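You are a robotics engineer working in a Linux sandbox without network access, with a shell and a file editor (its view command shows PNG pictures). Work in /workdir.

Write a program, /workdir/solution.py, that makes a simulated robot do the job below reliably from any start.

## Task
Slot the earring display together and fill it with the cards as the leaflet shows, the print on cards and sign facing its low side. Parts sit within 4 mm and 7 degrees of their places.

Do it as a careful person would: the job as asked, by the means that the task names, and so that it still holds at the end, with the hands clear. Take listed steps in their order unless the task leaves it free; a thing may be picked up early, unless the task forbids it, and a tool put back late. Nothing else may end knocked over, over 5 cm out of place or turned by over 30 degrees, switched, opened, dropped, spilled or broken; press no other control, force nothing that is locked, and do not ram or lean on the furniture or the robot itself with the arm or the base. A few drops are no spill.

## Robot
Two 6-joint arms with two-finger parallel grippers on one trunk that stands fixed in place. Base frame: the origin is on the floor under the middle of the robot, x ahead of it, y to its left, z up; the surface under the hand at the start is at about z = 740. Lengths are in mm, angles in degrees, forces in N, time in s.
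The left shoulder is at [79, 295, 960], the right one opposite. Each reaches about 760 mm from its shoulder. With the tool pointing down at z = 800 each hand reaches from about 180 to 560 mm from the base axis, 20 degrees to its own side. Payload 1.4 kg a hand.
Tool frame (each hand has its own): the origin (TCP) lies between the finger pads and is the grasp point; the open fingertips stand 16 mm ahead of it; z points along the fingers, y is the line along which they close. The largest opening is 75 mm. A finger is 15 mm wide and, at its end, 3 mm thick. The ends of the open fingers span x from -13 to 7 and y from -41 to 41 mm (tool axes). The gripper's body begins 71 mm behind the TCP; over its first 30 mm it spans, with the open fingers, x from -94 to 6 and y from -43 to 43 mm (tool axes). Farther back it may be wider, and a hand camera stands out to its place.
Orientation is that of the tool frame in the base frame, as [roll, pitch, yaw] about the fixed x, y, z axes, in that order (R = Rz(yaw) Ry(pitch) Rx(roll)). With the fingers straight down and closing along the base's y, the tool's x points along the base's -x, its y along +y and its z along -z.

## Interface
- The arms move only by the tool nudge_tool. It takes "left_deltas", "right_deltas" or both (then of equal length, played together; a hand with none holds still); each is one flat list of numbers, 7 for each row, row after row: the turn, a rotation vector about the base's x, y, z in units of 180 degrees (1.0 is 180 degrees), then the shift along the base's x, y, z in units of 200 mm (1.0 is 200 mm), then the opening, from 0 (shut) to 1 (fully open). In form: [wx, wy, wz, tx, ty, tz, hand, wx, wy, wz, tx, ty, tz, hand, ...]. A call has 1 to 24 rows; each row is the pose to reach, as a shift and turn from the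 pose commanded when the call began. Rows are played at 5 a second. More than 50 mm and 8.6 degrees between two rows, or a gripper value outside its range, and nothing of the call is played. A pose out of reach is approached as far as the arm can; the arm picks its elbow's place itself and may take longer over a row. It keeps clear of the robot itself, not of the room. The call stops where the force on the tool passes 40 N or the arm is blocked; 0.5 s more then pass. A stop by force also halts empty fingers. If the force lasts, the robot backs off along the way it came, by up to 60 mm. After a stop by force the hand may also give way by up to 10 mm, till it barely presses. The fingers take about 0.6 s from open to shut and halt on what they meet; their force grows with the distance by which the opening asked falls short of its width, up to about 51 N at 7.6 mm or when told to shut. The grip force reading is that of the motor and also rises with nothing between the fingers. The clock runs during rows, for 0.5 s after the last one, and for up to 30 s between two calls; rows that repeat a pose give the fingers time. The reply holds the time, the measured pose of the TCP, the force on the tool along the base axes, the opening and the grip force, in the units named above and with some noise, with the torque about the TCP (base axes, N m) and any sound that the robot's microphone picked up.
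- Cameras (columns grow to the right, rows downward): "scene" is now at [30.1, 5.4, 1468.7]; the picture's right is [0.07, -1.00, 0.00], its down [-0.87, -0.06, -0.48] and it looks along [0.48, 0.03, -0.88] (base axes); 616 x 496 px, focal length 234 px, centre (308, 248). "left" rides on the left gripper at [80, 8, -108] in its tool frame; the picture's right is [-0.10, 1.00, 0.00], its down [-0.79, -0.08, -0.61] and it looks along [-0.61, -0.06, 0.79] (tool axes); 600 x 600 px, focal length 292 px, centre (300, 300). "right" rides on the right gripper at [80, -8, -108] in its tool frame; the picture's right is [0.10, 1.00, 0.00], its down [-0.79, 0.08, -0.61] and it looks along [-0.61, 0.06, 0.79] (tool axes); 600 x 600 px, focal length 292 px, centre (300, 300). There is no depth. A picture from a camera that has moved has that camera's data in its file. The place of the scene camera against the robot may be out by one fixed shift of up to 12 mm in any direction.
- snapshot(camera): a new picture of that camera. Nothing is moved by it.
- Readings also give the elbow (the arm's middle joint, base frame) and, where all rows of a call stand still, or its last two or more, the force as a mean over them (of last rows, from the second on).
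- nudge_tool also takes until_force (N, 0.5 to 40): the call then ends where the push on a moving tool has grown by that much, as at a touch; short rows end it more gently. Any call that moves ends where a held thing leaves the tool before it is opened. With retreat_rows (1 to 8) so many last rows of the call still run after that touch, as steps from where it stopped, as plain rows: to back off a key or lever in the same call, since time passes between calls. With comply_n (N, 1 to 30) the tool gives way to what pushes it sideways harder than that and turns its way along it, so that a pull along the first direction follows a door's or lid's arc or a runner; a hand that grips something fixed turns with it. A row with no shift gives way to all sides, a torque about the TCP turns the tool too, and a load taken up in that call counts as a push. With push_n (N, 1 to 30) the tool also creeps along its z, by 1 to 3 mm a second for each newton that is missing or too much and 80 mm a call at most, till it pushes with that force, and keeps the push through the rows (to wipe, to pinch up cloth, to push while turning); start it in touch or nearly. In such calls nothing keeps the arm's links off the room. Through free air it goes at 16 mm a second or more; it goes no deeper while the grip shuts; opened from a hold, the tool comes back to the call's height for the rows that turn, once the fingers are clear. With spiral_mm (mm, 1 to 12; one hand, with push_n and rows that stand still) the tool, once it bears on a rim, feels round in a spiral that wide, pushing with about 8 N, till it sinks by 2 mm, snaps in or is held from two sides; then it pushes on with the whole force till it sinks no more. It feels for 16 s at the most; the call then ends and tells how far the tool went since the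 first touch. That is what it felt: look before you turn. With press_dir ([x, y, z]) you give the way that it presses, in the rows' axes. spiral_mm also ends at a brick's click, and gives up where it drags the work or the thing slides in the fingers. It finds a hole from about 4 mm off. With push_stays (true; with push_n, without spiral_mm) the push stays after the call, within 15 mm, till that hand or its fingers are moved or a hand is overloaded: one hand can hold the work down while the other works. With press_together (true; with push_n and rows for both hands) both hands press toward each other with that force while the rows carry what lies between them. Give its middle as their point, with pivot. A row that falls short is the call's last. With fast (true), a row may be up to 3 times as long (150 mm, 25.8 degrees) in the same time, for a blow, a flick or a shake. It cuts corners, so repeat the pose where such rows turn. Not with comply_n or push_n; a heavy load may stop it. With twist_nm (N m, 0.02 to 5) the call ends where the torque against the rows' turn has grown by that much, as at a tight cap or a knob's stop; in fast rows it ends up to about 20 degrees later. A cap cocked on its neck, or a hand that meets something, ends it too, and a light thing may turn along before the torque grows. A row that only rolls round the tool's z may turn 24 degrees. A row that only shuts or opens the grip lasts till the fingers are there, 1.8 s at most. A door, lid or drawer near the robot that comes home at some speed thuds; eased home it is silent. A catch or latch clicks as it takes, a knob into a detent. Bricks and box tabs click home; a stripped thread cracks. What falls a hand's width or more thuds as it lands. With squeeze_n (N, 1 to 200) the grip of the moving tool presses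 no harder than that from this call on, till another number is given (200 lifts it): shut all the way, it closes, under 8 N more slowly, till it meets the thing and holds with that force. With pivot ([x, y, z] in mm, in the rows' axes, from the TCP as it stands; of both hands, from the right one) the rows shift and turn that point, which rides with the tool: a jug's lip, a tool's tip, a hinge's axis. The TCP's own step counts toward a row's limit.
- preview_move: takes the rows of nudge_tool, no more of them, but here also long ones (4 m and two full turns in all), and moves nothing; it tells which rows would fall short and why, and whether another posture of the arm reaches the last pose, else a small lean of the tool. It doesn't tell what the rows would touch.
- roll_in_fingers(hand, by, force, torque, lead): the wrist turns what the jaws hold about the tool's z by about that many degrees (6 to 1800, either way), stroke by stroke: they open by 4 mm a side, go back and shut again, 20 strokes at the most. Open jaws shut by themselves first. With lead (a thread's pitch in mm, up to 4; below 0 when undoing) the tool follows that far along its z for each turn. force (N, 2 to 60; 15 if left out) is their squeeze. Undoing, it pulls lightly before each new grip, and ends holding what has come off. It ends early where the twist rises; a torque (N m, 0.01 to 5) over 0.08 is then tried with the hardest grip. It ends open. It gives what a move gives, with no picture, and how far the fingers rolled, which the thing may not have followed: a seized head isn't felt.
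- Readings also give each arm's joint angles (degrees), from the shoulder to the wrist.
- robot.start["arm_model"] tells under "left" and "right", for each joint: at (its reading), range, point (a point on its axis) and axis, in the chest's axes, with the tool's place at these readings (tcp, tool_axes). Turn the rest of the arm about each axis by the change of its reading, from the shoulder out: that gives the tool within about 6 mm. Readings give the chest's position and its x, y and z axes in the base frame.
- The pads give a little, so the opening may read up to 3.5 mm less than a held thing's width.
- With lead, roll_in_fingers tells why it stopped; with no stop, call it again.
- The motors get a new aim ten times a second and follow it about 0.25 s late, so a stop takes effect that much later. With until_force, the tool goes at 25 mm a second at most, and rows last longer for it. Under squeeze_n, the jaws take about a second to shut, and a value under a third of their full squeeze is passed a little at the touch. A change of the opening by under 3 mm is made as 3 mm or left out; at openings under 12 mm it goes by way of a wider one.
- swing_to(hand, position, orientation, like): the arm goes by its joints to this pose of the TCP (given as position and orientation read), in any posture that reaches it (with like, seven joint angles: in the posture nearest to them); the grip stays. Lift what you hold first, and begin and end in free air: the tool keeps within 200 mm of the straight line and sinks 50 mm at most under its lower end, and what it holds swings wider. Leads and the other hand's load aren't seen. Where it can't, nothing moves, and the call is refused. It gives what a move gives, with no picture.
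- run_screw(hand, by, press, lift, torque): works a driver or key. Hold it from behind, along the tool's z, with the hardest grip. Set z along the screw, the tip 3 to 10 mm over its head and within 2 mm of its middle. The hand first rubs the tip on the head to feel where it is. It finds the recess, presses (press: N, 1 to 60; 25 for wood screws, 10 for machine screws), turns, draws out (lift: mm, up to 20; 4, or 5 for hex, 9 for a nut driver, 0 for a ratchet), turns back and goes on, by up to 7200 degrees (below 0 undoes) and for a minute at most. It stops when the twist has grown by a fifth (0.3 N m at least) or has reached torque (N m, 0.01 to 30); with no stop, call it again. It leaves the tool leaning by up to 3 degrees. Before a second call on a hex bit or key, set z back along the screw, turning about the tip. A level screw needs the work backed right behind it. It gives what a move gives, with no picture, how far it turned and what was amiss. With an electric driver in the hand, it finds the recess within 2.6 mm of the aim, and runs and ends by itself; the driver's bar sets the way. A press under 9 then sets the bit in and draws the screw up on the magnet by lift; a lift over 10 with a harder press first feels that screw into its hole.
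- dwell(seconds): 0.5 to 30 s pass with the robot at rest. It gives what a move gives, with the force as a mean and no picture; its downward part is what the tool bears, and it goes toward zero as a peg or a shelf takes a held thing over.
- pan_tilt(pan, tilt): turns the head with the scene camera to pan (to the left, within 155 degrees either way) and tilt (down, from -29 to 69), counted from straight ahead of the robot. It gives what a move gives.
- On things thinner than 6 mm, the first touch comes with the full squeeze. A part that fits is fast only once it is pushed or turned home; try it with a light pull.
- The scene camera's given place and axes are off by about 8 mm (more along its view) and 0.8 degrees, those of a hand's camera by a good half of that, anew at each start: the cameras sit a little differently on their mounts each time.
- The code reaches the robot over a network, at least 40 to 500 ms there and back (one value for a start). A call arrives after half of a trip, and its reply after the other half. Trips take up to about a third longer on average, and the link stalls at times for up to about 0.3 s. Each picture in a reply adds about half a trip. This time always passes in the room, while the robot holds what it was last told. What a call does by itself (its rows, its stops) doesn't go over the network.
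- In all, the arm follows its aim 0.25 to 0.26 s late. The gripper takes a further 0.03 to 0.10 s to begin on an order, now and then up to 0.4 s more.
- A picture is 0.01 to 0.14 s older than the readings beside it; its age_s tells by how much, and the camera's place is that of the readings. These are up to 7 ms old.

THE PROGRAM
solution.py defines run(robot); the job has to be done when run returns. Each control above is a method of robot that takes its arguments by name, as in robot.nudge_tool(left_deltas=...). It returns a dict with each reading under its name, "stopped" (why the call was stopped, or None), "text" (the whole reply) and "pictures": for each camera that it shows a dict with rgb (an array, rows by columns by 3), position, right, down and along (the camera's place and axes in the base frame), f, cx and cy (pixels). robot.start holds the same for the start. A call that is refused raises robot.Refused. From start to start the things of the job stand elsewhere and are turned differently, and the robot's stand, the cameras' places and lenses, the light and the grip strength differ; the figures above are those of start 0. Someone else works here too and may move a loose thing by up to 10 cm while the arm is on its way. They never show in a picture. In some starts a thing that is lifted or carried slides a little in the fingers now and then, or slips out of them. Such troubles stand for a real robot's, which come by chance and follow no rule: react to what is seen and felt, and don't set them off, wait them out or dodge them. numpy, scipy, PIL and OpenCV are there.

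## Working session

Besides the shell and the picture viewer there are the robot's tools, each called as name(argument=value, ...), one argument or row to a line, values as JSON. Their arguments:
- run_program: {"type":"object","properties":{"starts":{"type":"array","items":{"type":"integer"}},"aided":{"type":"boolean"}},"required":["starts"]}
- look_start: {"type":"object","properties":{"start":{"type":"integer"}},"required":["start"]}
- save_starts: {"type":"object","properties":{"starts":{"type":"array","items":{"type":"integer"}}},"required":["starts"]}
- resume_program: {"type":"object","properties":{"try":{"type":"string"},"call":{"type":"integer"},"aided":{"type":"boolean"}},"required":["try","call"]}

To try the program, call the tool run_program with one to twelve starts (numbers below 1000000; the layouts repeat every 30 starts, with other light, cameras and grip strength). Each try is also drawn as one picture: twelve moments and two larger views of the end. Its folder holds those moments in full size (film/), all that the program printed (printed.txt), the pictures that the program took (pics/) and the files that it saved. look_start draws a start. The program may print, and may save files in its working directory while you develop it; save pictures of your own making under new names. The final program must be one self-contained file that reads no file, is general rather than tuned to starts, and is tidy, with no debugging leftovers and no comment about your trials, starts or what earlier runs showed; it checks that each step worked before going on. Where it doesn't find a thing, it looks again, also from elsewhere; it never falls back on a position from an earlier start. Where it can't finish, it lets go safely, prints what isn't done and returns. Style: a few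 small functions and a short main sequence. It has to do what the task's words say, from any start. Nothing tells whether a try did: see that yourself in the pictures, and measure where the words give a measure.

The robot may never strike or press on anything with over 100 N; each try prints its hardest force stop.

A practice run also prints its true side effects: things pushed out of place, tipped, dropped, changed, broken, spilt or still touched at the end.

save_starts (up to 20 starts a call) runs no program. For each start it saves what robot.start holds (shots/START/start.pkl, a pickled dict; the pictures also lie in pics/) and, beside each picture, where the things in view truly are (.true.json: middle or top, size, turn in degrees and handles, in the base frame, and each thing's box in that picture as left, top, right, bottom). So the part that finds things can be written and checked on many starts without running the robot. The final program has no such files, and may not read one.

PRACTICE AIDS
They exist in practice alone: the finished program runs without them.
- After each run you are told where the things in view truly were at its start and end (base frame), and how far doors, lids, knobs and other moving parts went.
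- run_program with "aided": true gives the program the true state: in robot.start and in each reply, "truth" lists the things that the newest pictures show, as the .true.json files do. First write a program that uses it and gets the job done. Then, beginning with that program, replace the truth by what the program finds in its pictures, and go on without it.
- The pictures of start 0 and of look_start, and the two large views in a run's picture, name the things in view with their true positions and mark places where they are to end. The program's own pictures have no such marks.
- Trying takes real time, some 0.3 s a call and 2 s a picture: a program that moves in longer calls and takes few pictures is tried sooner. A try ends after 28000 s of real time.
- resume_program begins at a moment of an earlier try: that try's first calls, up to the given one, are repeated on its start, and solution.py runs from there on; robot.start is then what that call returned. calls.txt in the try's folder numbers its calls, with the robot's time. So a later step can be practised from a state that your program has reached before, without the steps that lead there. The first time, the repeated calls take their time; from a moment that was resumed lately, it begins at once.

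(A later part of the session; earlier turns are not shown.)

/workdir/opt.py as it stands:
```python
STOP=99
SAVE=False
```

View /workdir/runs/053_start175/film.png

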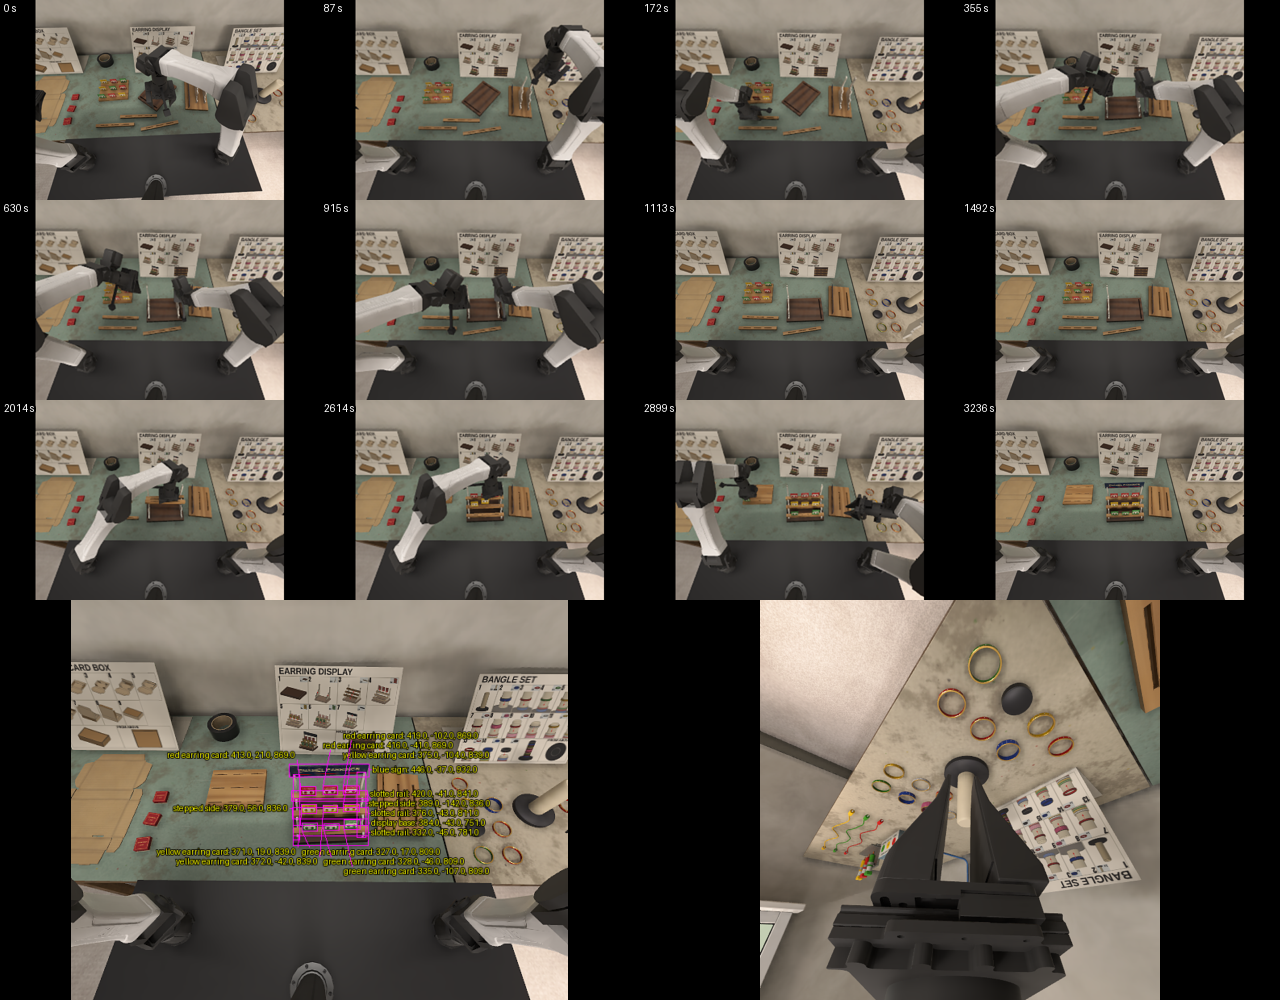

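View /workdir/runs/053_start174/film.png

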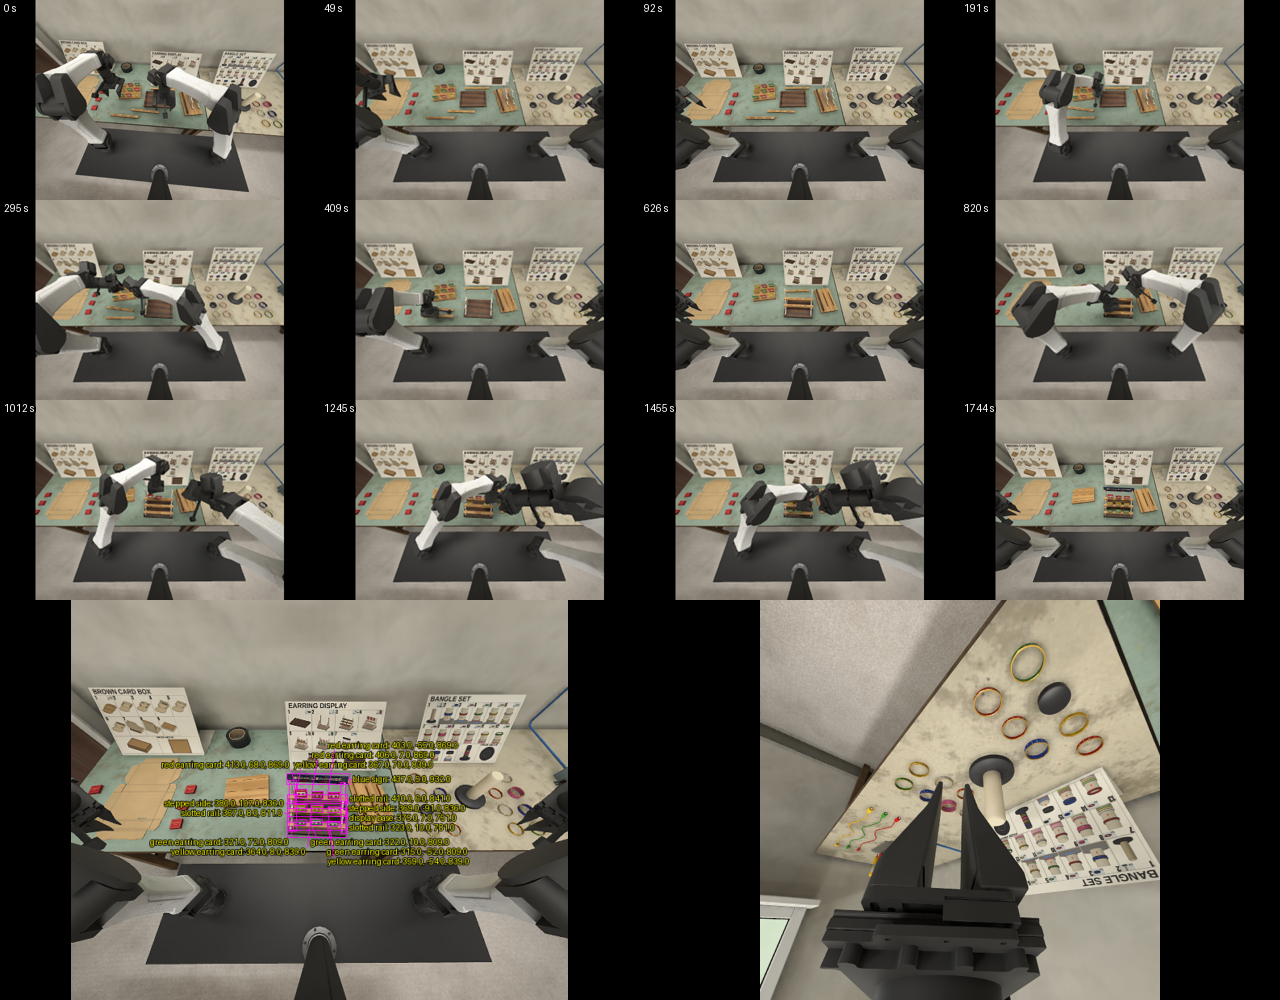

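```bash
cd /workdir && grep -nE "swing_to|pan_tilt" runs/053_start175/calls.txt runs/053_start174/calls.txt runs/053_start179/calls.txt runs/053_start181/calls.txt | cut -d/ -f2- ; cat mont.py; cat mk.sh; ls runs/053_start175/pics | grep png | sed -n 40,130p | tr '\n' ' '
```

```text
053_start175/calls.txt:4:4 13.6 s pan_tilt
053_start175/calls.txt:36:36 93.6 s pan_tilt
053_start175/calls.txt:182:182 367.1 s swing_to
053_start175/calls.txt:184:184 369.7 s swing_to
053_start175/calls.txt:190:190 389.0 s pan_tilt
053_start175/calls.txt:192:192 390.7 s pan_tilt
053_start175/calls.txt:436:436 755.6 s swing_to
053_start175/calls.txt:438:438 758.2 s swing_to
053_start175/calls.txt:444:444 782.1 s pan_tilt
053_start175/calls.txt:668:668 1088.2 s swing_to
053_start175/calls.txt:670:670 1090.8 s swing_to
053_start175/calls.txt:676:676 1113.0 s pan_tilt
053_start175/calls.txt:920:920 1465.2 s swing_to
053_start175/calls.txt:922:922 1467.8 s swing_to
053_start175/calls.txt:928:928 1491.6 s pan_tilt
053_start175/calls.txt:1146:1146 1792.1 s swing_to
053_start175/calls.txt:1148:1148 1794.7 s swing_to
053_start175/calls.txt:1154:1154 1816.6 s pan_tilt
053_start174/calls.txt:4:4 15.6 s pan_tilt
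053_start174/calls.txt:37:37 91.5 s pan_tilt
053_start174/calls.txt:336:336 610.9 s swing_to
053_start174/calls.txt:339:339 615.2 s swing_to
053_start174/calls.txt:342:342 626.1 s pan_tilt
053_start179/calls.txt:4:4 15.9 s pan_tilt
053_start179/calls.txt:40:40 111.0 s pan_tilt
053_start179/calls.txt:56:56 169.5 s swing_to
053_start179/calls.txt:59:59 173.7 s swing_to
053_start179/calls.txt:62:62 183.7 s pan_tilt
053_start179/calls.txt:64:64 185.3 s pan_tilt
053_start179/calls.txt:175:175 463.8 s pan_tilt
053_start179/calls.txt:566:566 1135.4 s swing_to
053_start179/calls.txt:572:572 1159.1 s pan_tilt
053_start181/calls.txt:4:4 13.1 s pan_tilt
053_start181/calls.txt:37:37 98.4 s pan_tilt
053_start181/calls.txt:483:483 845.8 s swing_to
053_start181/calls.txt:485:485 848.6 s swing_to
053_start181/calls.txt:492:492 874.6 s pan_tilt
import sys,cv2,numpy as np
def mont(files,cols,scale=1,crop=None):
    ims=[]
    for f in files:
        im=cv2.imread(f) if isinstance(f,str) else f
        if crop: im=im[crop[1]:crop[3],crop[0]:crop[2]]
        im=cv2.resize(im,None,fx=scale,fy=scale,interpolation=cv2.INTER_CUBIC if scale>1 else cv2.INTER_AREA)
        ims.append(im)
    h=max(i.shape[0] for i in ims);w=max(i.shape[1] for i in ims)
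    rows=(len(ims)+cols-1)//cols
    o=np.zeros((rows*h,cols*w,3),np.uint8)
    for k,i in enumerate(ims):
        o[(k//cols)*h:(k//cols)*h+i.shape[0],(k%cols)*w:(k%cols)*w+i.shape[1]]=i
    return o
if __name__=='__main__':
    out=sys.argv[1];cols=int(sys.argv[2]);sc=float(sys.argv[3])
    crop=None if sys.argv[4]=='-' else [int(x) for x in sys.argv[4].split(',')]
    cv2.imwrite(out,mont(sys.argv[5:],cols,sc,crop))
#!/bin/bash
# mk.sh "STOP=1" ...
cd /workdir; printf '%s\n' "$@" > opt.py; python3 build.py dev.py opt.py; cat core.py dev.py > devcore.py; python3 -c "import solution"
1065_right.png 1068_left.png 1070_right.png 1074_left.png 1076_right.png 1080_left.png 1082_right.png 1086_left.png 1088_right.png 1092_left.png 1094_right.png 1099_left.png 1102_right.png 1106_left.png 1108_right.png 1113_left.png 1115_right.png 1119_left.png 1121_right.png 1125_left.png 1127_right.png 1131_left.png 1133_right.png 1137_left.png 1139_right.png 113_left.png 1144_left.png 1146_right.png 1149_left.png 1151_right.png 1155_left.png 1157_right.png 1161_left.png 1163_right.png 1167_left.png 1170_right.png 1175_left.png 1177_right.png 1180_left.png 1182_right.png 1186_left.png 1188_right.png 1192_left.png 1194_right.png 1198_left.png 119_right.png 1200_right.png 1213_scene.png 1217_left.png 1219_right.png 1224_left.png 1226_right.png 1229_left.png 122_right.png 1231_right.png 1239_left.png 1241_right.png 1245_left.png 1247_right.png 1252_left.png 1254_right.png 1261_right.png 1264_right.png 1272_left.png 1274_right.png 1279_left.png 1281_right.png 1284_left.png 1286_right.png 1290_left.png 1292_right.png 1296_left.png 1298_right.png 1302_left.png 1304_right.png 1309_left.png 1311_right.png 1315_left.png 1318_left.png 1329_right.png 1331_left.png 1336_right.png 1338_left.png 1341_right.png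 1343_left.png 1347_right.png 1349_left.png 134_left.png 1353_right.png 1355_left.png 1360_right.png 
```

```bash
cd /workdir && wc src/*.py; grep -nE "^class |    def " src/p7*.py src/p8*.py src/p9*.py | cut -c1-140
```

```text
   222   1304   8994 src/p1_geometry.py
   215   1110   8847 src/p2_belief.py
   376   2510  19876 src/p3_vision.py
   140    881   7205 src/p4_arm.py
   226   1530  12506 src/p5_bench.py
   127    679   6140 src/p6_survey.py
   485   3137  25282 src/p7_handling.py
   333   2262  18974 src/p8_rescue.py
   421   2610  22305 src/p9_job.py
  2545  16023 130129 total
src/p7_handling.py:34:class Seat:
src/p7_handling.py:37:    def __init__(self, shape, bearers, place):
src/p7_handling.py:45:    def pose(self):
src/p7_handling.py:56:    def goals(self):
src/p7_handling.py:59:    def offset(self, part):
src/p7_handling.py:62:    def ends(self, part):
src/p7_handling.py:70:    def height(self, part):
src/p7_handling.py:74:    def entered(self, part):
src/p7_handling.py:78:    def holds(self, part):
src/p7_handling.py:83:    def easing(self, part, play, force):
src/p7_handling.py:126:class Handling(Survey):
src/p7_handling.py:129:    def __init__(self, robot):
src/p7_handling.py:135:    def stance(self, part):
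src/p7_handling.py:139:    def takings(self, part, shift=np.eye(4)):
src/p7_handling.py:147:    def bare_way(self, arm, part, place, tool):
src/p7_handling.py:153:    def laden_way(self, arm, part, place, tool):
src/p7_handling.py:162:    def roomiest(self, part, plans):
src/p7_handling.py:181:    def plan(self, part, goals, takings=None):
src/p7_handling.py:185:    def hold(self, part, near):
src/p7_handling.py:190:    def merit(self, part, seat):
src/p7_handling.py:194:    def withdraw(self, arm, part):
src/p7_handling.py:201:    def pinch(self, arm, part, place, grip, over):
src/p7_handling.py:220:    def close_on(self, part, plan):
src/p7_handling.py:241:    def lift(self, arm, part):
src/p7_handling.py:245:    def take(self, part, goals):
src/p7_handling.py:262:    def carry(self, arm, part, goal):
src/p7_handling.py:273:    def release(self, arm, part, parent):
src/p7_handling.py:282:    def inspect(self, arm, part):
src/p7_handling.py:289:    def behold(self, arm, part, seat, elsewhere=False):
src/p7_handling.py:307:    def bear(self, arm, part, pushes, sink=0.0):
src/p7_handling.py:314:    def press_home(self, arm, part, seat, point):
src/p7_handling.py:329:    def lean(self):
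src/p7_handling.py:333:    def steadying(self, part, seat):
src/p7_handling.py:343:    def square(self, arm, part, limit):
src/p7_handling.py:356:    def centre(self, arm, seat):
src/p7_handling.py:365:    def lift_out(self, arm, part, seat):
src/p7_handling.py:370:    def insert(self, arm, part, seat):
src/p7_handling.py:389:    def fit_in(self, part, seat):
src/p7_handling.py:406:    def leave(self, arm, part):
src/p7_handling.py:417:    def fingertip(self, part, strokes):
src/p7_handling.py:436:    def tamp(self, part, seat, high):
src/p7_handling.py:453:    def reseat(self, part):
src/p7_handling.py:474:    def mend(self):
src/p8_rescue.py:57:class Rescue(Handling):
src/p8_rescue.py:60:    def __init__(self, robot):
src/p8_rescue.py:64:    def orient(self, view, part):
src/p8_rescue.py:74:    def find_fallen(self, part):
src/p8_rescue.py:83:        def allowed(points):
src/p8_rescue.py:113:    def confirm(self, arm, thing):
src/p8_rescue.py:119:    def lift(self, arm, part):
src/p8_rescue.py:123:    def drags(self, part):
src/p8_rescue.py:138:    def stir(self, part):
src/p8_rescue.py:148:    def take_up(self, part):
src/p8_rescue.py:164:    def postures(self, arm, low, high):
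src/p8_rescue.py:173:    def meetings(self, arm):
src/p8_rescue.py:180:    def lay_down(self, arm):
src/p8_rescue.py:195:    def show(self, arm, part):
src/p8_rescue.py:202:            def handiness(meeting):
src/p8_rescue.py:217:    def finals(self, arm, part):
src/p8_rescue.py:223:    def next_holds(self, giver, part):
src/p8_rescue.py:228:        def free(grip):
src/p8_rescue.py:237:    def transfer(self, giver, part):
src/p8_rescue.py:254:    def hand_over(self, part):
src/p8_rescue.py:277:    def regrip(self, part):
src/p8_rescue.py:285:    def take(self, part, goals):
src/p8_rescue.py:291:    def retrieve(self, part):
src/p8_rescue.py:302:    def astray(self):
src/p8_rescue.py:307:    def get_clear(self, arm):
src/p8_rescue.py:322:    def recover(self):
src/p9_job.py:34:class Display(Rescue):
src/p9_job.py:37:    def __init__(self, robot):
src/p9_job.py:41:    def holder_shift(self, site, obstacles):
src/p9_job.py:43:        def worst(shift):
src/p9_job.py:53:    def sites(self):
src/p9_job.py:63:        def handiness(site):
src/p9_job.py:84:    def path_to(self, site):
src/p9_job.py:97:    def in_the_way(self, path):
src/p9_job.py:101:    def choose_path(self):
src/p9_job.py:115:    def ease(self, rail, place):
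src/p9_job.py:124:    def raking(self, rail):
src/p9_job.py:144:    def hook_way(self, arm, rail, tool):
src/p9_job.py:147:    def rake(self, rail, plan):
src/p9_job.py:161:    def bring_near(self, rail):
src/p9_job.py:168:    def lay_bys(self, rail, swept):
src/p9_job.py:183:    def put_aside(self, rail, swept):
src/p9_job.py:200:    def hauling(self, path):
src/p9_job.py:217:    def haul(self, plan):
src/p9_job.py:229:    def set_base(self):
src/p9_job.py:253:    def set_sides(self):
src/p9_job.py:259:    def set_rails(self):
src/p9_job.py:274:    def sway(self):
src/p9_job.py:282:    def true_up(self, part, limits):
src/p9_job.py:290:    def waiting(self, colour):
src/p9_job.py:294:    def slots(self, colour):
src/p9_job.py:299:    def draw_holder(self, shift):
src/p9_job.py:318:    def next_card(self, colour):
src/p9_job.py:336:    def set_cards(self, colour):
src/p9_job.py:349:    def set_sign(self):
src/p9_job.py:355:    def check(self):
src/p9_job.py:366:    def build(self):
src/p9_job.py:378:    def persist(self, step):
src/p9_job.py:397:    def give_up(self):
src/p9_job.py:407:    def undone(self):
```

```bash
cd /workdir && cat src/p7_handling.py
```

```text
# ---------------------------------------------------------------- taking and setting in parts

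def grips(spots, tilts, frames=(np.eye(4),)):
    """Tool poses on a board's faces, tilted in its plane, each with how unhandy it is."""
    return [(cost + abs(tilt) / 20 + abs(frame[2, 1]) * 5, frame @ pose(x, 0, z, rz=flip) @ pose(ry=180 - tilt * np.cos(flip * RAD)))
            for frame in frames for x, z, cost in spots for tilt in tilts for flip in (0, 180)]


# how a part is held: the grips; the fingers' gap, open and shut; their force; how far they bear down on what it lies on
Handle = namedtuple("Handle", "grips opening width force sink", defaults=(200, 0))
HANDLES = {
    SIDE: Handle(grips([(22, 88, 0), (25, 95, 0.5), (15, 82, 0.5), (32, 86, 0.5)], (25, 32, 39, 46, 53))
                 + grips([(62, 168, 9), (-8, 58, 9), (-52, 31, 9)], (0, -20, 20, -40, 40)), 20, 6),
    RAIL: Handle(grips([(x, z, abs(x) / 25 + z - 20) for x in (0, -30, 30, -60, 60) for z in (20, 23)],
                       (0, -15, 15, -28, 28, -40, 40))
                 + grips([(x, 13, 7 + abs(x) / 25) for x in (0, -50, 50)], (0, -25, 25),
                         [pose(z=7.5 + abs(lean) / 6, rx=lean) for lean in (-27, -20, -12, 12, 20, 27)]), 32, 18),
    CARD: Handle(grips([(0, 59, 0)], (0, -10, 10, -20, 20, -30, 30, -38, 38)), 16, 1.5),
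    SIGN: Handle(grips([(x, 42, abs(x) / 25) for x in (0, -25, 25, -50, 50)], (0, -12, 12, -24, 24, -36, 36, -48, 48)), 16, 3),
    BASE: Handle(grips([(x, 29, abs(x) / 40) for x in (0, -40, 40)], (0, -20, 20, -35, 35),
                       [pose(112, rz=90), pose(-112, rz=-90)]), 22, 12.5)}
Plan = namedtuple("Plan", "arm grip cost spare goal merit", defaults=(None, 0))
# how a part goes in: how deep, with what force; and along and across its slot, the play and the height of the rim
Joint = namedtuple("Joint", "depth force play rims")
JOINTS = {SIDE: Joint(14.5, 11, (0.9, 0.8), (14.5, 14.5)), RAIL: Joint(10.5, 7, (1.5, 0.8), (4, 7)),
          CARD: Joint(10, 5, (0.9, 0.9), (10, 10)), SIGN: Joint(14, 5, (12, 0.8), (14, 14))}
# where to try a part next that has not gone in, along and across its slot
NUDGES = [(0, 0), (0, 0), (0, 0.8), (0, -0.8), (1.0, 0), (-1.0, 0)]
DOWN = np.array([0, 0, -1.0])


class Seat:
    """Where a part of some shape belongs: on one thing or across two."""

    def __init__(self, shape, bearers, place):
        self.shape, self.bearers, self.place, self.mends = shape, bearers, place, 0
        self.depth, self.force, self.play, self.rims = map(np.array, JOINTS[shape])
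        self.parent = bearers[0] if len(bearers) == 1 else bearers[0].parent
        self.anchors = list({self.parent.bearer, *bearers})
        self.span = min(shape.size[0] / 2, 100)

    @property
    def pose(self):
        if len(self.bearers) == 1:
            return self.parent.pose @ self.place
        a, b = ((side.pose @ self.place)[:3, 3] for side in self.bearers)
        along = unit(b - a)
        across = unit(np.cross(self.parent.pose[:3, 2], along))
        middle = (a + b) / 2
        if self.shape is SIGN:
            middle = middle - along * moved(inv(self.parent.pose), middle)[0] / 2
        return np.r_[np.c_[along, across, np.cross(along, across), middle], [(0, 0, 0, 1)]]

    def goals(self):
        return [self.pose @ pose(rz=turn) for turn in ((0, 180) if self.shape is RAIL else (0,))]

    def offset(self, part):
        return unpose(inv(self.pose) @ part.pose)

    def ends(self, part):
        """The two ends of a part's foot, and how far each is off its place, in the seat's axes."""
        feet = np.array([(-self.span, 0, 0), (self.span, 0, 0)])
        ends, places = moved(part.pose, feet), moved(self.pose, feet)
        if self.shape is RAIL:
            places = np.array([(side.pose @ self.place)[:3, 3] for side in self.bearers])
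        return ends, (ends - places) @ self.pose[:3, :3]

    def height(self, part):
        """How far the higher end of a part is from being home."""
        return self.ends(part)[1][:, 2].max()

    def entered(self, part):
        """Is a part in its slot, if perhaps not quite home?"""
        return abs(self.height(part)) < (4.4 if self.shape in (RAIL, SIGN) else 2.2) and abs(self.offset(part)[1]) < 4

    def holds(self, part):
        """Does a part sit right? An end that pressing does not keep down may stand a little higher."""
        high = min(2.2 + 0.7 * self.mends, 4.4)
        return abs(self.height(part)) < high and (abs(self.offset(part)) < (2.8, 2.5, 2.8, 6, 3, 3)).all()

    def easing(self, part, play, force):
        """Light pushes that slide the ends of a part off the rims that they are caught on; none if they are not."""
        ends, offs = self.ends(part)
        caught = (offs[:, 2:] > self.rims - 2) & (abs(offs[:, :2]) > play * self.play)
        if not caught.any():
            return []
        worst = np.argmax(abs(offs[:, 0]) * caught[:, 0])
        shares = caught / np.maximum(caught.sum(0), 1)
        shares[:, 0] = caught[:, 0] & (np.arange(2) == worst)
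        sideways = -force * (np.sign(offs[:, :2]) * shares) @ self.pose[:3, :2].T
        return [(ends[caught.any(1)].mean(0), 2.5 * DOWN), *zip(ends, sideways)]


def reach(arm, tool):
    """How many degrees the joints have to spare at a tool pose and a little over it."""
    spare = arm.leeway(arm.joints(tool))
    return spare if spare < 0 else min(spare, arm.leeway(arm.joints(raised(tool, 28))), 12)


def settled(grip):
    """A grip once it has shut: leaning fingers roll a part square to themselves."""
    face = grip[abs(grip[:3, 1]).argmax(), :3]
    axis = np.array([face[2], 0, -face[0]]) * np.sign(face[1])
    return grip @ pose(0, 0, 13.5, *unit(axis) * np.arcsin(norm(axis)) / RAD) @ pose(z=-13.5)


def upside(part):
    """Points all over what faces up of a part."""
    points, areas = skin(part.shape.solids)
    return moved(part.pose, points[unit(areas) @ part.pose[2, :3] > 0.55])


def steadiness(plan, tool, least=0):
    """How good a plan is at a tool pose; a stretched arm is not steady, and its elbow needs a least bend."""
    spare, elbow = min(plan.spare, reach(plan.arm, tool)), plan.arm.joints(tool)[2]
    return spare / 2 - plan.cost - max(66 - elbow, 0) / 8 if spare >= 0.5 and elbow > least else -99


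def aimed(plan, goal):
    """A plan carried on to a goal."""
    return plan._replace(goal=goal, merit=steadiness(plan, goal @ settled(plan.grip), 39))


class Handling(Survey):
    """Takes parts from where they are to their seats."""

    def __init__(self, robot):
        super().__init__(robot)
        for part in [self.base, self.sign] + self.sides + self.rails + self.cards:
            part.handle = HANDLES[part.shape]
        self.misses = []

    def stance(self, part):
        """The pose by which a part is taken; one that stands in its place rights itself in the fingers."""
        return part.pose if part.parent is self.floor else level(part.pose)

    def takings(self, part, shift=np.eye(4)):
        """The arms and grips that reach a part, or would after a shift; those that have just missed count as unhandy."""
        if part.parent in self.arms:
            return [Plan(part.parent, inv(part.seat), 0, 12)]
        plans = [Plan(arm, grip, cost + 3 * sum(grip is miss for _, miss in self.misses), reach(arm, shift @ self.stance(part) @ grip))
                 for arm in self.arms if not arm.held for cost, grip in part.handle.grips]
        return [plan for plan in plans if plan.spare > 0.5]

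    def bare_way(self, arm, part, place, tool):
        """The way of the open hand from a part at a place out to free air, and the room on it."""
        solids = moved(place, part.shape.solids) if part is not self.base else NOTHING
        clear = self.clearance(arm, [part], solids, alone=True)
        return self.way_out(arm, clear, tool, jaws(part.handle.opening))

    def laden_way(self, arm, part, place, tool):
        """The way of the hand with a part from over a place out to free air, and the room on it.

        A fallen part may rub along what it leans on.
        """
        solids = part.shape.solids - 0.04 * (part.parent is self.floor) * (part.shape.solids - part.shape.solids.mean((0, 1)))
        hand = np.concatenate([jaws(part.handle.width), moved(inv(tool) @ place, solids)])
        return self.way_out(arm, self.clearance(arm, [part], alone=True), tool, hand, 20)

    def roomiest(self, part, plans):
        """The best of some plans, counting the room for the hand at both ends, with and without the part; or None."""
        here, others, best = self.stance(part), self.solids(part), None
        between = np.array([block((-8, 6), (-part.handle.opening / 2, part.handle.opening / 2), (-10, 15))])
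        for plan in sorted((plan for plan in plans if plan.merit > -99), key=lambda plan: -plan.merit):
            room, need, ends = 8, max(best.merit - plan.merit, 0) if best else 0, []
            if plan.goal is not None:
                ends.append((plan.goal, plan.goal @ settled(plan.grip)))
            if part.parent not in self.arms:
                ends.append((here, here @ plan.grip))
                room *= room > need and gap(moved(here @ plan.grip, between), others) > -1.5
            for way in (self.bare_way, self.laden_way)[:1 if plan.goal is None and part in self.seats else 2]:
                for place, tool in ends:
                    if room > need:
                        room = min(room, way(plan.arm, part, place, tool)[1])
            if room > need:
                best = plan._replace(merit=plan.merit + room)
        return best

    def plan(self, part, goals, takings=None):
        """The best way of holding a part on its way to one of these poses, or None."""
        return self.roomiest(part, [aimed(plan, goal) for plan in takings or self.takings(part) for goal in goals])

    def hold(self, part, near):
        """The best way of holding a part where it is, near a point, and squarely if it is in its seat; or None."""
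        tools = [(plan, self.stance(part) @ plan.grip) for plan in self.takings(part) if part not in self.seats or abs(plan.grip[2, 1]) < 0.01]
        return self.roomiest(part, [plan._replace(merit=steadiness(plan, tool) - norm(tool[:2, 3] - near[:2]) / 8) for plan, tool in tools])

    def merit(self, part, seat):
        plan = self.plan(part, seat.goals())
        return plan.merit if plan else -99

    def withdraw(self, arm, part):
        """Open the fingers and take them away from a part."""
        arm.grip(part.handle.opening)
        way = self.bare_way(arm, part, part.pose, arm.pose)[0]
        arm.follow(way[1:] if way else [arm.joints(raised(arm.pose, height)) for height in (10, 25, 40)], pace=16)
        arm.claim = NOTHING

    def pinch(self, arm, part, place, grip, over):
        """From a shift over a part's place, put the fingers round it and shut them; False if it is not between them."""
        handle, goal = part.handle, raised(place, -part.handle.sink) @ grip
        arm.hover(pose(*over) @ place, grip, (1.5, 1.0, 2.5, 1, 1, 1), up=over)
        arm.pull(goal)
        if (arm.pose - place @ grip)[:3, 3] @ unit(over) > (0 if handle.sink else 1.5):
            arm.pull(goal)
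        off = unpose(inv(arm.pose) @ part.pose @ grip) * (1, 0, 1, 0, 1, 0)
        try:
            arm.grip(0, handle.force)
        except Stopped:  # the other hand may lose the part to this one
            arm.grip(0, handle.force)
        self.touch(part.bearer, 4)
        if not max(handle.width - 2.5, SHUT) < arm.opening < handle.width * 1.04 + 0.5:
            return False
        part.put(arm, pose(*off) @ inv(settled(grip)), (1.3 + 8 * abs(grip[2, 1])) * PINCHED)
        arm.held, arm.empty, self.misses = part, max(handle.width - 4, SHUT), []
        return True

    def close_on(self, part, plan):
        """Go to a part and take hold of it; False if it is not there."""
        arm, grip, bearer = plan.arm, plan.grip, part.bearer
        self.misses.append((part.handle, grip))
        way = self.bare_way(arm, part, self.stance(part), self.stance(part) @ grip)[0]
        if way is None:
            return False
        arm.grip(part.handle.opening)
        self.travel(arm, way[-1], way)
        if not self.confirm(arm, bearer):
            return False
        way = self.bare_way(arm, part, self.stance(part), self.stance(part) @ grip)[0] or way
        if len(way) > 4:
            arm.follow(way[:2:-1], pace=16)
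            if not self.confirm(arm, bearer):
                return False
        place = pose(*0.6 * ((part.pose - self.stance(part)) @ grip)[:3, 3]) @ self.stance(part)
        if not self.pinch(arm, part, place, grip, (arm.tool(way[2]) - arm.tool(way[0]))[:3, 3]):
            self.withdraw(arm, part)
        return arm.held is part

    def lift(self, arm, part):
        rise = [arm.joints(raised(arm.pose, height)) for height in (4, 10, 25, 45)]
        arm.follow(rise[:2] + (self.laden_way(arm, part, part.pose, arm.pose)[0] or rise[2:]), pace=12)

    def take(self, part, goals):
        """Lift a part so that it can go to one of these poses; gives the arm and that pose."""
        for _ in range(4):
            plan = self.plan(part, goals())
            if plan is None:
                raise Trouble(f"the {part.name} is out of reach")
            arm = plan.arm
            if not arm.held and self.close_on(part, plan):
                self.seats.pop(part, None)
                self.lift(arm, part)
            if arm.held:
                return arm, plan.goal
        if part.parent is not self.table:
            self.misses = []
            self.drop(part)
        raise Trouble(f"the {part.name} could not be taken")

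    def carry(self, arm, part, goal):
        """Bring a held part to the free air by a pose; gives the way on from there."""
        tool = goal @ inv(part.seat)
        way = self.laden_way(arm, part, goal, tool)[0] or [arm.joints(raised(tool, rise)) for rise in (20, 26)]
        if arm.leeway(way[1]) < -2:
            raise Trouble(f"the place of the {part.name} is out of reach")
        self.travel(arm, way[-1], way)
        arm.claim = arm.body(way[0], arm.hand)
        part.doubt(3 * PINCHED)
        return way[:0:-1]

    def release(self, arm, part, parent):
        arm.relax()
        if parent is self.table:
            part.put(parent, self.lying(part.pose), ROUGH)
        else:
            part.put(parent, inv(parent.pose) @ part.pose, 1.5 * SLOTTED[part.shape])
        arm.held = None
        self.withdraw(arm, part)

    def inspect(self, arm, part):
        """See from both hands how a part stands on the display or to it; False if either is not made out."""
        self.touch(self.base, 0.7)
        part.doubt(self.slack(part))
        found = [self.look(view) for view in [self.view(eye) for eye in (self.other(arm), arm)]]
        return all(max(shares[thing] or 0 for shares in found) > 0.33 for thing in (part, self.base))

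    def behold(self, arm, part, seat, elsewhere=False):
        """Bring the other hand to where it sees a part at its seat, and inspect it."""
        eye = self.other(arm)
        for bearer in seat.bearers:
            if elsewhere and bearer in self.seats:
                bearer.doubt(HEAVED)
        for attempt in range(4):
            self.watch(eye, part, seat.anchors, elsewhere or attempt > 0)
            if self.inspect(arm, part):
                return
            part.doubt(5 * self.slack(part))
            before = self.base.pose
            if self.locate(self.view(eye), self.base) and norm((self.base.pose - before)[:3, 3]) > 10:
                raise Trouble("the display has been moved")
        if part.shape in (CARD, SIGN) and part is not arm.held:
            self.drop(part)
        raise Trouble(f"the {part.name} cannot be made out")

    def bear(self, arm, part, pushes, sink=0.0):
        """Push on a part, ease off, and see what came of it."""
        with contextlib.suppress(Stopped):
            arm.press(*pushes, sink=sink)
        arm.press((arm.pose[:3, 3], DOWN))
        self.inspect(arm, part)

    def press_home(self, arm, part, seat, point):
        """Ease a part into its slot and press on a point of it, ever harder, until it is seen to be home."""
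        eases, presses, play = [1.5, 2.7, 3.9, 3.9], [1, 1.7, 2.3, 2.3], 1
        while presses and abs(seat.ends(part)[1][:, 1]).max() < 6 and abs(seat.offset(part)[0]) < 6:
            if eases and seat.easing(part, play, 0):
                self.bear(arm, part, seat.easing(part, play, eases.pop(0)))
            elif seat.easing(part, 1.3, 0) or (play < 1 and seat.offset(part)[2] > seat.depth - 2):
                break
            else:
                pushes = self.steadying(part, seat) + [(point, seat.force * presses.pop(0) * DOWN)]
                self.bear(arm, part, pushes, sink=max(seat.offset(part)[2], 0))
                play = 0.5
                if seat.height(part) < 1.6:
                    break

    def lean(self):
        """How far the two sides lean along the base, on average."""
        return np.mean([(inv(self.base.pose) @ side.pose)[0, 2] for side in self.sides]) / RAD

    def steadying(self, part, seat):
        """The push along a rail that keeps the sides from leaning towards its high end as that is pressed down."""
        heights = seat.ends(part)[1][:, 2]
        if part.shape is not RAIL or np.ptp(heights) < 1.5 or heights.min() > 1.5:
            return []
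        high = np.sign(heights[1] - heights[0])
        halfway = high * self.lean() + np.ptp(heights) / (4 * seat.span) / RAD
        force = min(340 * np.clip(0.5 + halfway / 0.8, 0, 1) / (part.pose - self.base.pose)[2, 3], 4.8)
        return [(part.pose[:3, 3], 2 * DOWN - high * force * self.base.pose[:3, 0])]

    def square(self, arm, part, limit):
        """Push the sides upright by a held part that lies across them, keeping it down meanwhile, unless it slides."""
        seat, torque, before = self.seats[part], 330, self.lean()
        for _ in range(6):
            lean, point = self.lean(), part.pose[:3, 3]
            if abs(lean) < limit or np.sign(lean) * seat.offset(part)[0] < -2.5:
                return
            for side in self.sides:
                side.doubt((0, 0, 0, 1, 0, 0))
            torque, before = np.clip(torque + 120 * (abs(lean) - abs(lean - before)), 300, 920), lean
            sideways = -np.sign(lean) * torque / (part.pose - self.base.pose)[2, 3] * self.base.pose[:3, 0]
            self.bear(arm, part, [(point, (seat.force + 7) * DOWN), (point, sideways)])

    def centre(self, arm, seat):
        """Slide the held sign along its notches to the middle."""
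        for _ in range(6):
            off = seat.offset(self.sign)[0]
            if abs(off) < 1.2:
                return
            arm.pull(pose(*-off * seat.pose[:3, 0]) @ raised(arm.pose, -0.5), pace=3)
            self.inspect(arm, self.sign)

    def lift_out(self, arm, part, seat):
        arm.relax()
        arm.follow([arm.joints(raised(arm.pose, rise)) for rise in np.linspace(2, seat.depth + 14 - seat.offset(part)[2], 5)], pace=10)
        part.doubt(3 * PINCHED)

    def insert(self, arm, part, seat):
        """Lower a held part at its seat until it goes in, and press it home."""
        for attempt, nudge in enumerate(NUDGES):
            self.behold(arm, part, seat, elsewhere=attempt > 0)
            if any(bearer in self.seats and self.seats[bearer].height(bearer) > 4.4 for bearer in seat.bearers):
                raise Trouble(f"what is to bear the {part.name} has come loose")
            if not arm.hover(raised(seat.pose, seat.depth + 6), inv(part.seat), 3):
                raise Trouble(f"the {part.name} cannot be brought over its place")
            self.inspect(arm, part)
            aim = seat.pose @ pose(*nudge)
            arm.hover(raised(aim, seat.depth + 4.5), inv(part.seat), (0.7, 0.6, 3, 1.0, 0.6, 1.5), seat.span)
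            arm.pull(raised(aim, seat.depth - 8) @ inv(part.seat), pace=3)
            self.inspect(arm, part)
            self.press_home(arm, part, seat, part.pose[:3, 3])
            if seat.entered(part):
                return
            self.lift_out(arm, part, seat)
        raise Trouble(f"the {part.name} does not go in")

    def fit_in(self, part, seat):
        """Take a part to its seat, anew if it has slid in the fingers on the way, and set it in."""
        for _ in range(3):
            arm, goal = self.take(part, seat.goals)
            if goal[:3, 0] @ seat.pose[:3, 0] < 0:
                part.turn(pose(rz=180))
            way, grip = self.carry(arm, part, seat.pose), part.seat
            if not self.inspect(arm, part):
                self.behold(arm, part, seat)
            if (abs(unpose(inv(part.seat) @ grip)) < 5).all():
                break
        arm.follow(way, pace=16)
        self.insert(arm, part, seat)
        self.seats[part] = seat
        self.leave(arm, part)
        self.mend()

    def leave(self, arm, part):
        """Let go of a part that has been set in."""
        if part is self.rails[0]:
            self.square(arm, part, 0.5)
        if part is self.sign:
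            self.square(arm, part, 0.7)
            self.centre(arm, self.seats[part])
        self.release(arm, part, self.seats[part].parent)
        if not self.inspect(arm, part):
            self.behold(arm, part, self.seats[part])

    def fingertip(self, part, strokes):
        """For the first stroke on a part that shut fingers can follow: the arm, its tool poses, and its way out from the first."""
        clears = {arm: self.clearance(arm, [part], alone=True) for arm in self.arms if not arm.held}
        for stroke in strokes:
            options = []
            for yaw, tilt, roll in self.random.uniform((-180, 0, -180), (180, 55, 180), (60, 3)):
                turn = pose(rz=yaw) @ pose(ry=180 - tilt) @ pose(rz=roll)
                tip = min(moved(turn, jaws(0)).reshape(-1, 3), key=lambda corner: corner[2])
                tools = [pose(*point - tip) @ turn for point in stroke]
                for arm, clear in clears.items():
                    spare = min(reach(arm, tools[0]), reach(arm, tools[-1]))
                    if spare > 3 and (room := min(min(clear(arm.joints(raised(tool, 4)), jaws(0)) for tool in tools), 6)) > 1.5:
                        options.append((spare / 2 + room - tilt / 20, arm, tools))
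            for _, arm, tools in sorted(options, key=lambda option: -option[0])[:3]:
                ways = [self.way_out(arm, clears[arm], tool, jaws(0), 8)[0] for tool in (tools[0], tools[-1])]
                if all(ways):
                    return arm, tools, ways
        raise Trouble(f"the {part.name} is out of reach")

    def tamp(self, part, seat, high):
        """Press a part home with shut fingers, on its top near a point."""
        arm, (tool,), (way, _) = self.fingertip(part, [[top] for top in sorted(upside(part), key=lambda top: norm((top - high)[:2]))[:25]])
        arm.grip(0)
        self.travel(arm, way[-1], way)
        before = part.pose
        self.behold(arm, part, seat)
        tool = part.pose @ inv(before) @ tool
        arm.follow(way[::-1], pace=12)
        arm.hover(raised(tool, 5), np.eye(4), 1.5)
        arm.pull(tool, pace=3)
        for share in (1, 1.7, 2.3):
            if seat.height(part) > 1.6:
                self.bear(arm, part, [(tool[:3, 3] + 16 * tool[:3, 2], share * seat.force * DOWN)], sink=seat.height(part))
        arm.relax()
        arm.follow(way, pace=12)

    def reseat(self, part):
        """Press a part home again, by itself or by what stands on it; or else take it out and set it in anew."""
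        seat, load = self.seats[part], [other for other in self.seats if part in self.seats[other].bearers]
        high = moved(part.pose, np.clip(-100 * seat.offset(part)[4], -seat.span, seat.span) * np.eye(3)[0])
        plans = [(plan.merit + other.shape.size[1] ** 0.5, other, plan)
                 for other in [part] + load if (plan := self.hold(other, high)) and plan.merit > -6]
        if not plans:
            return self.tamp(part, seat, high)
        _, handle, plan = max(plans, key=lambda p: p[0])
        if self.close_on(handle, plan):
            arm = plan.arm
            self.behold(arm, part, seat)
            if seat.height(part) > 1.6:
                self.press_home(arm, part, seat, arm.pose[:3, 3])
            if not (load or seat.holds(part) or part.shape in (RAIL, SIGN) and seat.entered(part)):
                del self.seats[part]
                self.lift_out(arm, part, seat)
                self.insert(arm, part, seat)
                self.seats[part] = seat
            self.leave(arm, handle)

    def mend(self):
        """See to it that all parts that have been set in sit right."""
        for _ in range(6):
            faulty = [part for part, seat in self.seats.items() if not seat.holds(part)]
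            if not faulty:
                return
            part, seat = faulty[0], self.seats[faulty[0]]
            self.behold(self.right, part, seat, elsewhere=True)
            if not seat.holds(part):
                seat.mends += 1
                self.reseat(part)
        raise Trouble(f"the {part.name} does not sit right")
```

```bash
cd /workdir && cat src/p4_arm.py; sed -n 300,333p src/p8_rescue.py; sed -n 229,290p src/p9_job.py; ./mk.sh STOP=99 SAVE=False; grep -n "STOP" dev.py
```

```text
# ---------------------------------------------------------------- moving an arm

SHUT = 0.3


class Stopped(Trouble):
    """A move that the robot ended early."""


class Arm(Linkage):
    """Moves are given as true joint angles; the aim leads each joint by what its friction holds back."""
    FRICTION = np.array([0.08, 0.6, 0.25, 0.2, 0.15, 0.17])
    STIFFNESS = np.array([80, 80, 80, 10, 10, 10]) * RAD

    def __init__(self, robot, belief, name):
        super().__init__(belief, name, robot.start)
        self.robot, self.held, self.asked, self.claim, self.empty = robot, None, 75.0, NOTHING, 0.0
        self.aim, self.bias = self.q.copy(), np.zeros(6)
        self.rest = np.array([55 * np.sign(self.shoulder[1, 3]), -8, 98, 72, 0, 0])

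    @property
    def hand(self):
        """The solids that ride on the tool."""
        solids = jaws(self.opening)
        return np.concatenate([solids, moved(self.held.seat, self.held.shape.solids)]) if self.held else solids

    @property
    def solids(self):
        return self.body(self.true_q, self.hand)

    def play(self, aims, **options):
        for first in range(0, len(aims), 24):
            played = [self.aim, *np.clip(aims[first:first + 24], LOWEST - (0, 0, 7, 0, 0, 0), HIGHEST)]
            tools = [chain(self.shoulder, aim)[-1] for aim in played]
            rows = [(*unpose(tool @ inv(tools[0]))[3:] / 180, *(tool - tools[0])[:3, 3] / 200, self.asked / 75) for tool in tools[1:]]
            reply = self.robot.nudge_tool(**{self.name + "_deltas": np.ravel(rows).tolist()}, **options)
            self.read(reply)
            self.aim = played[-1]
            if reply["stopped"]:
                self.aim, self.bias = self.q.copy(), np.zeros(6)
                if re.search(self.name + " hand.*left the tool", reply["stopped"]):
                    self.empty = np.inf
                raise Stopped(f"the {self.name} arm was stopped: {reply['stopped']}")
            if short := re.search(r"out of reach.*row (\d+):.*short by ([\d.]+) mm", reply["text"]):
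                row = min(int(short[1]), len(rows))
                share = min(float(short[2]) / max(norm((tools[row] - tools[row - 1])[:3, 3]), 1), 1)
                self.aim = played[row] + share * (played[row - 1] - played[row])
                raise Stopped(f"the {self.name} arm cannot go that far")
            if self.held and self.opening < self.empty:
                raise Stopped(f"the {self.held.name} has slipped out")

    def steps(self, a, b, size):
        """Joint angles from a to b, so close that no part of the hand goes much farther than size between two."""
        turn = abs(b - a)[[0, 4, 5]].sum() + abs((b - a)[1:4].sum())
        count = int(max(norm((b - a) * (9, 8, 6, 5, 4, 3)) / size, turn / 8)) + 1
        return [a + (b - a) * (k + 1) / count for k in range(count)]

    def aim_for(self, q):
        return q - self.error(weight_torques(chain(self.shoulder, q))) + self.bias

    def learn(self, short):
        """Lead the joints by what they fell short, as far as that shows at the tool."""
        poses = chain(self.shoulder, self.q)
        effect = np.array([adjoint(inv(poses[-1]) @ M)[:, 3:] @ axis for M, axis in zip(poses, AXES)]) * (1, 1, 1, 3, 3, 3)
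        self.bias = np.clip(self.bias + np.linalg.solve(effect @ effect.T + 4 * np.eye(6), effect @ effect.T @ short), -1.5, 1.5)

    def follow(self, way, pace=27.0):
        """Go through these true joint angles in free air."""
        aims, last, lead = [], self.aim, np.clip(self.aim - self.q - self.bias, -self.FRICTION, self.FRICTION)
        for before, q in zip([self.true_q] + way, way):
            lead = np.clip(lead + 8 * (q - before), -self.FRICTION, self.FRICTION)
            aim = self.aim_for(q) + lead
            aims += self.steps(last, aim, pace)
            last = aim
        if len(aims) > 2:
            aims.insert(-1, (aims[-2] + 2 * aims[-1]) / 3)
        self.play(aims + [last])
        self.learn(0.5 * (way[-1] - self.true_q))
        if norm((self.tool(way[-1]) - self.pose)[:3, 3]) > 25:
            raise Stopped(f"the {self.name} arm fell short")

    def recount(self):
        """Put a large lead down to a slip in the count of the commanded pose."""
        excess = self.bias - np.clip(self.bias, -0.6, 0.6)
        self.aim, self.bias = self.aim - excess, self.bias - excess

    def rebase(self):
        """Come to rest, and make the pose that is read there the commanded one."""
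        reply = self.robot.dwell(seconds=1)
        self.read(reply)
        position, orientation, joints = (list(reply[f"{self.name}_{key}"]) for key in ("position", "orientation", "joint angles"))
        with contextlib.suppress(self.robot.Refused):
            self.robot.swing_to(hand=self.name, position=position, orientation=orientation, like=joints)
            self.aim, self.bias = self.q.copy(), np.zeros(6)

    def alight(self, tool, up):
        """Come down to a tool pose with every joint arriving from a fixed side, so that its friction repeats."""
        goal = self.joints(tool)
        down = goal - self.joints(pose(*6 * unit(np.array(up))) @ tool)
        sense = np.where(down < -0.02, -1, 1)
        aim = self.aim_for(goal) + sense * self.FRICTION
        back = aim - down - sense * (2 * self.FRICTION + 0.25)
        self.play(self.steps(self.aim, back, 16) + [back, aim - down, aim - down / 2, aim, aim])
        self.learn(0.85 * (goal - self.true_q))

    def hover(self, goal, grip, tolerance, span=0.0, up=(0, 0, 1)):
        """Bring what is or will be in a grip, out to a span along it, to a pose from which it can sink straight down."""
        for attempt in range(8):
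            self.alight(goal @ grip, up)
            off = abs(unpose(inv(goal) @ self.pose @ inv(grip)))
            off[1] += off[5] * RAD * span
            if (off < np.multiply(tolerance, 1 + attempt / 8)).all():
                return True
        return False

    def pull(self, tool, pace=12.0):
        """Move the aim on by what the tool lacks of a pose, however far it trails."""
        aim = self.aim + self.joints(tool) - self.true_q
        self.play(self.steps(self.aim, aim, pace))

    def press(self, *pushes, sink=0.0):
        """Push with forces on points, each on top of those before it, as from a place that lies deeper by sink."""
        poses, lead, aims = chain(self.root.pose, self.true_q), np.zeros(6), [self.aim]
        slack = self.q + self.bias + self.joints(raised(self.pose, -sink)) - self.true_q
        for point, force in pushes:
            torque = np.array([np.cross(point - M[:3, 3], force) @ M[:3, :3] @ axis for M, axis in zip(poses, AXES)])
            lead = lead + torque / 1000 / self.STIFFNESS
            aims += self.steps(aims[-1], slack + lead + np.clip(lead, -self.FRICTION, self.FRICTION), 12)
        self.play(aims[1:] + aims[-1:])
        self.belief.fade(self.slack, 1, self.SLACK / 2)

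    def relax(self):
        """Stop pressing on whatever the hand touches."""
        self.play(self.steps(self.aim, self.q + self.bias, 12))

    def grip(self, opening, force=200):
        self.asked = opening
        self.play([self.aim] * (3 if force > 50 else 12), squeeze_n=force)
            self.regrip(part)

    def astray(self):
        """The parts that have fallen or are in a hand, but for those given up."""
        parts = self.sides + self.rails + self.cards + [self.sign]
        return [part for part in parts if part.parent in (self.floor, *self.arms) and part not in self.lost]

    def get_clear(self, arm):
        """Find out what a hand still holds, let go of what is not loose, and rise to free air."""
        part, arm.claim, arm.held = arm.held, NOTHING, None
        arm.rebase()
        if part is self.base or part in self.seats:
            self.release(arm, part, self.seats[part].parent if part in self.seats else self.table)
        elif part and arm.opening < arm.empty:
            self.drop(part)
            arm.grip(part.handle.opening)
        else:
            arm.held = part
        if self.clearance(arm, alone=True)(arm.true_q, arm.hand) < FREE:
            with contextlib.suppress(Stopped):
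                arm.follow([arm.joints(raised(arm.pose, rise)) for rise in (5, 15, 30)], pace=12)

    def recover(self):
        """After a mishap: get the hands clear, find all that may have moved, and retrieve what has fallen."""
        for arm in self.arms:
            self.get_clear(arm)
        view = self.overview(0)
        shares = self.look(view)
        for thing in [self.base, self.stand, self.holder] + self.rails:
            if thing.parent is self.table and (shares.get(thing) or 0) < 0.4 and not self.locate(view, thing):
                self.search(thing)
                view = self.overview(0)
        for part in self.astray():
            self.retrieve(part)
    def set_base(self):
        """Slide the base to where both hands can work on it, its front towards the robot."""
        self.chart()
        path = self.site is not None and self.path_to(self.site)
        for rail in (arm.held for arm in self.arms if arm.held):
            self.put_aside(rail, self.in_the_way(path)[1] if path else NOTHING)
        for rail in self.rails:
            self.bring_near(rail)
        path = path or self.choose_path()
        for _ in range(10):
            self.site = path[-1]
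            off = unpose(inv(path[-1]) @ self.base.pose)
            if norm(off[:2]) < 10 and abs(off[5]) < 3:
                if self.base.pose[0, 1] < 0:
                    self.base.turn(pose(rz=180))
                return
            rails, swept = self.in_the_way(path)
            if rails:
                self.put_aside(rails[0], swept)
            else:
                self.haul(self.hauling(path))
                path = self.path_to(path[-1]) or self.choose_path()
        raise Trouble("the base does not slide to its place")

    def set_sides(self):
        self.mend()
        for side, place in zip(self.sides, PLACES):
            if side not in self.seats:
                self.fit_in(side, Seat(SIDE, [self.base], place))

    def set_rails(self):
        """The top rail comes first, as it holds the sides at the right distance for the others."""
        self.mend()
        for number, (y, z) in enumerate(NOTCHES):
            if self.rails[number] not in self.seats:
                seat = Seat(RAIL, self.sides, pose(y, 0, z))
                self.rails[number:] = sorted(self.rails[number:], key=lambda rail: (rail.parent not in self.arms, -self.merit(rail, seat)))
                rail = self.rails[number]
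                self.bring_near(rail)
                if rail.parent is self.table and self.merit(rail, seat) == -99:
                    self.put_aside(rail, NOTHING)
                self.fit_in(rail, seat)
        if len(self.group(self.holder)) > len(self.cards):
            self.true_up(self.rails[0], (1.1, 1.3, 1.5, 1.8))

    def sway(self):
        """Look at each side from the hand next to it, and give how far their lean has taken the top rail off the middle."""
        offs = []
        for arm, side in zip((self.right, self.left), self.sides):
            self.behold(arm, side, self.seats[side], elsewhere=True)
            offs.append((inv(self.base.pose) @ self.rails[0].pose)[0, 3])
        return abs(np.mean(offs))

    def true_up(self, part, limits):
        """Right the sides by a part that lies across them, as long as they sway more than the next of some limits."""
        for limit in limits:
            if self.sway() < limit:
                return
            self.reseat(part)
            self.mend()

    def waiting(self, colour):
28:            if r.get('stopped'): log('   STOPPED', s.n, r['stopped'], r['text'][:300])
168:RESUME = None; STOP = 99; EXTRA = None
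175:        if k >= STOP: raise Halt
```

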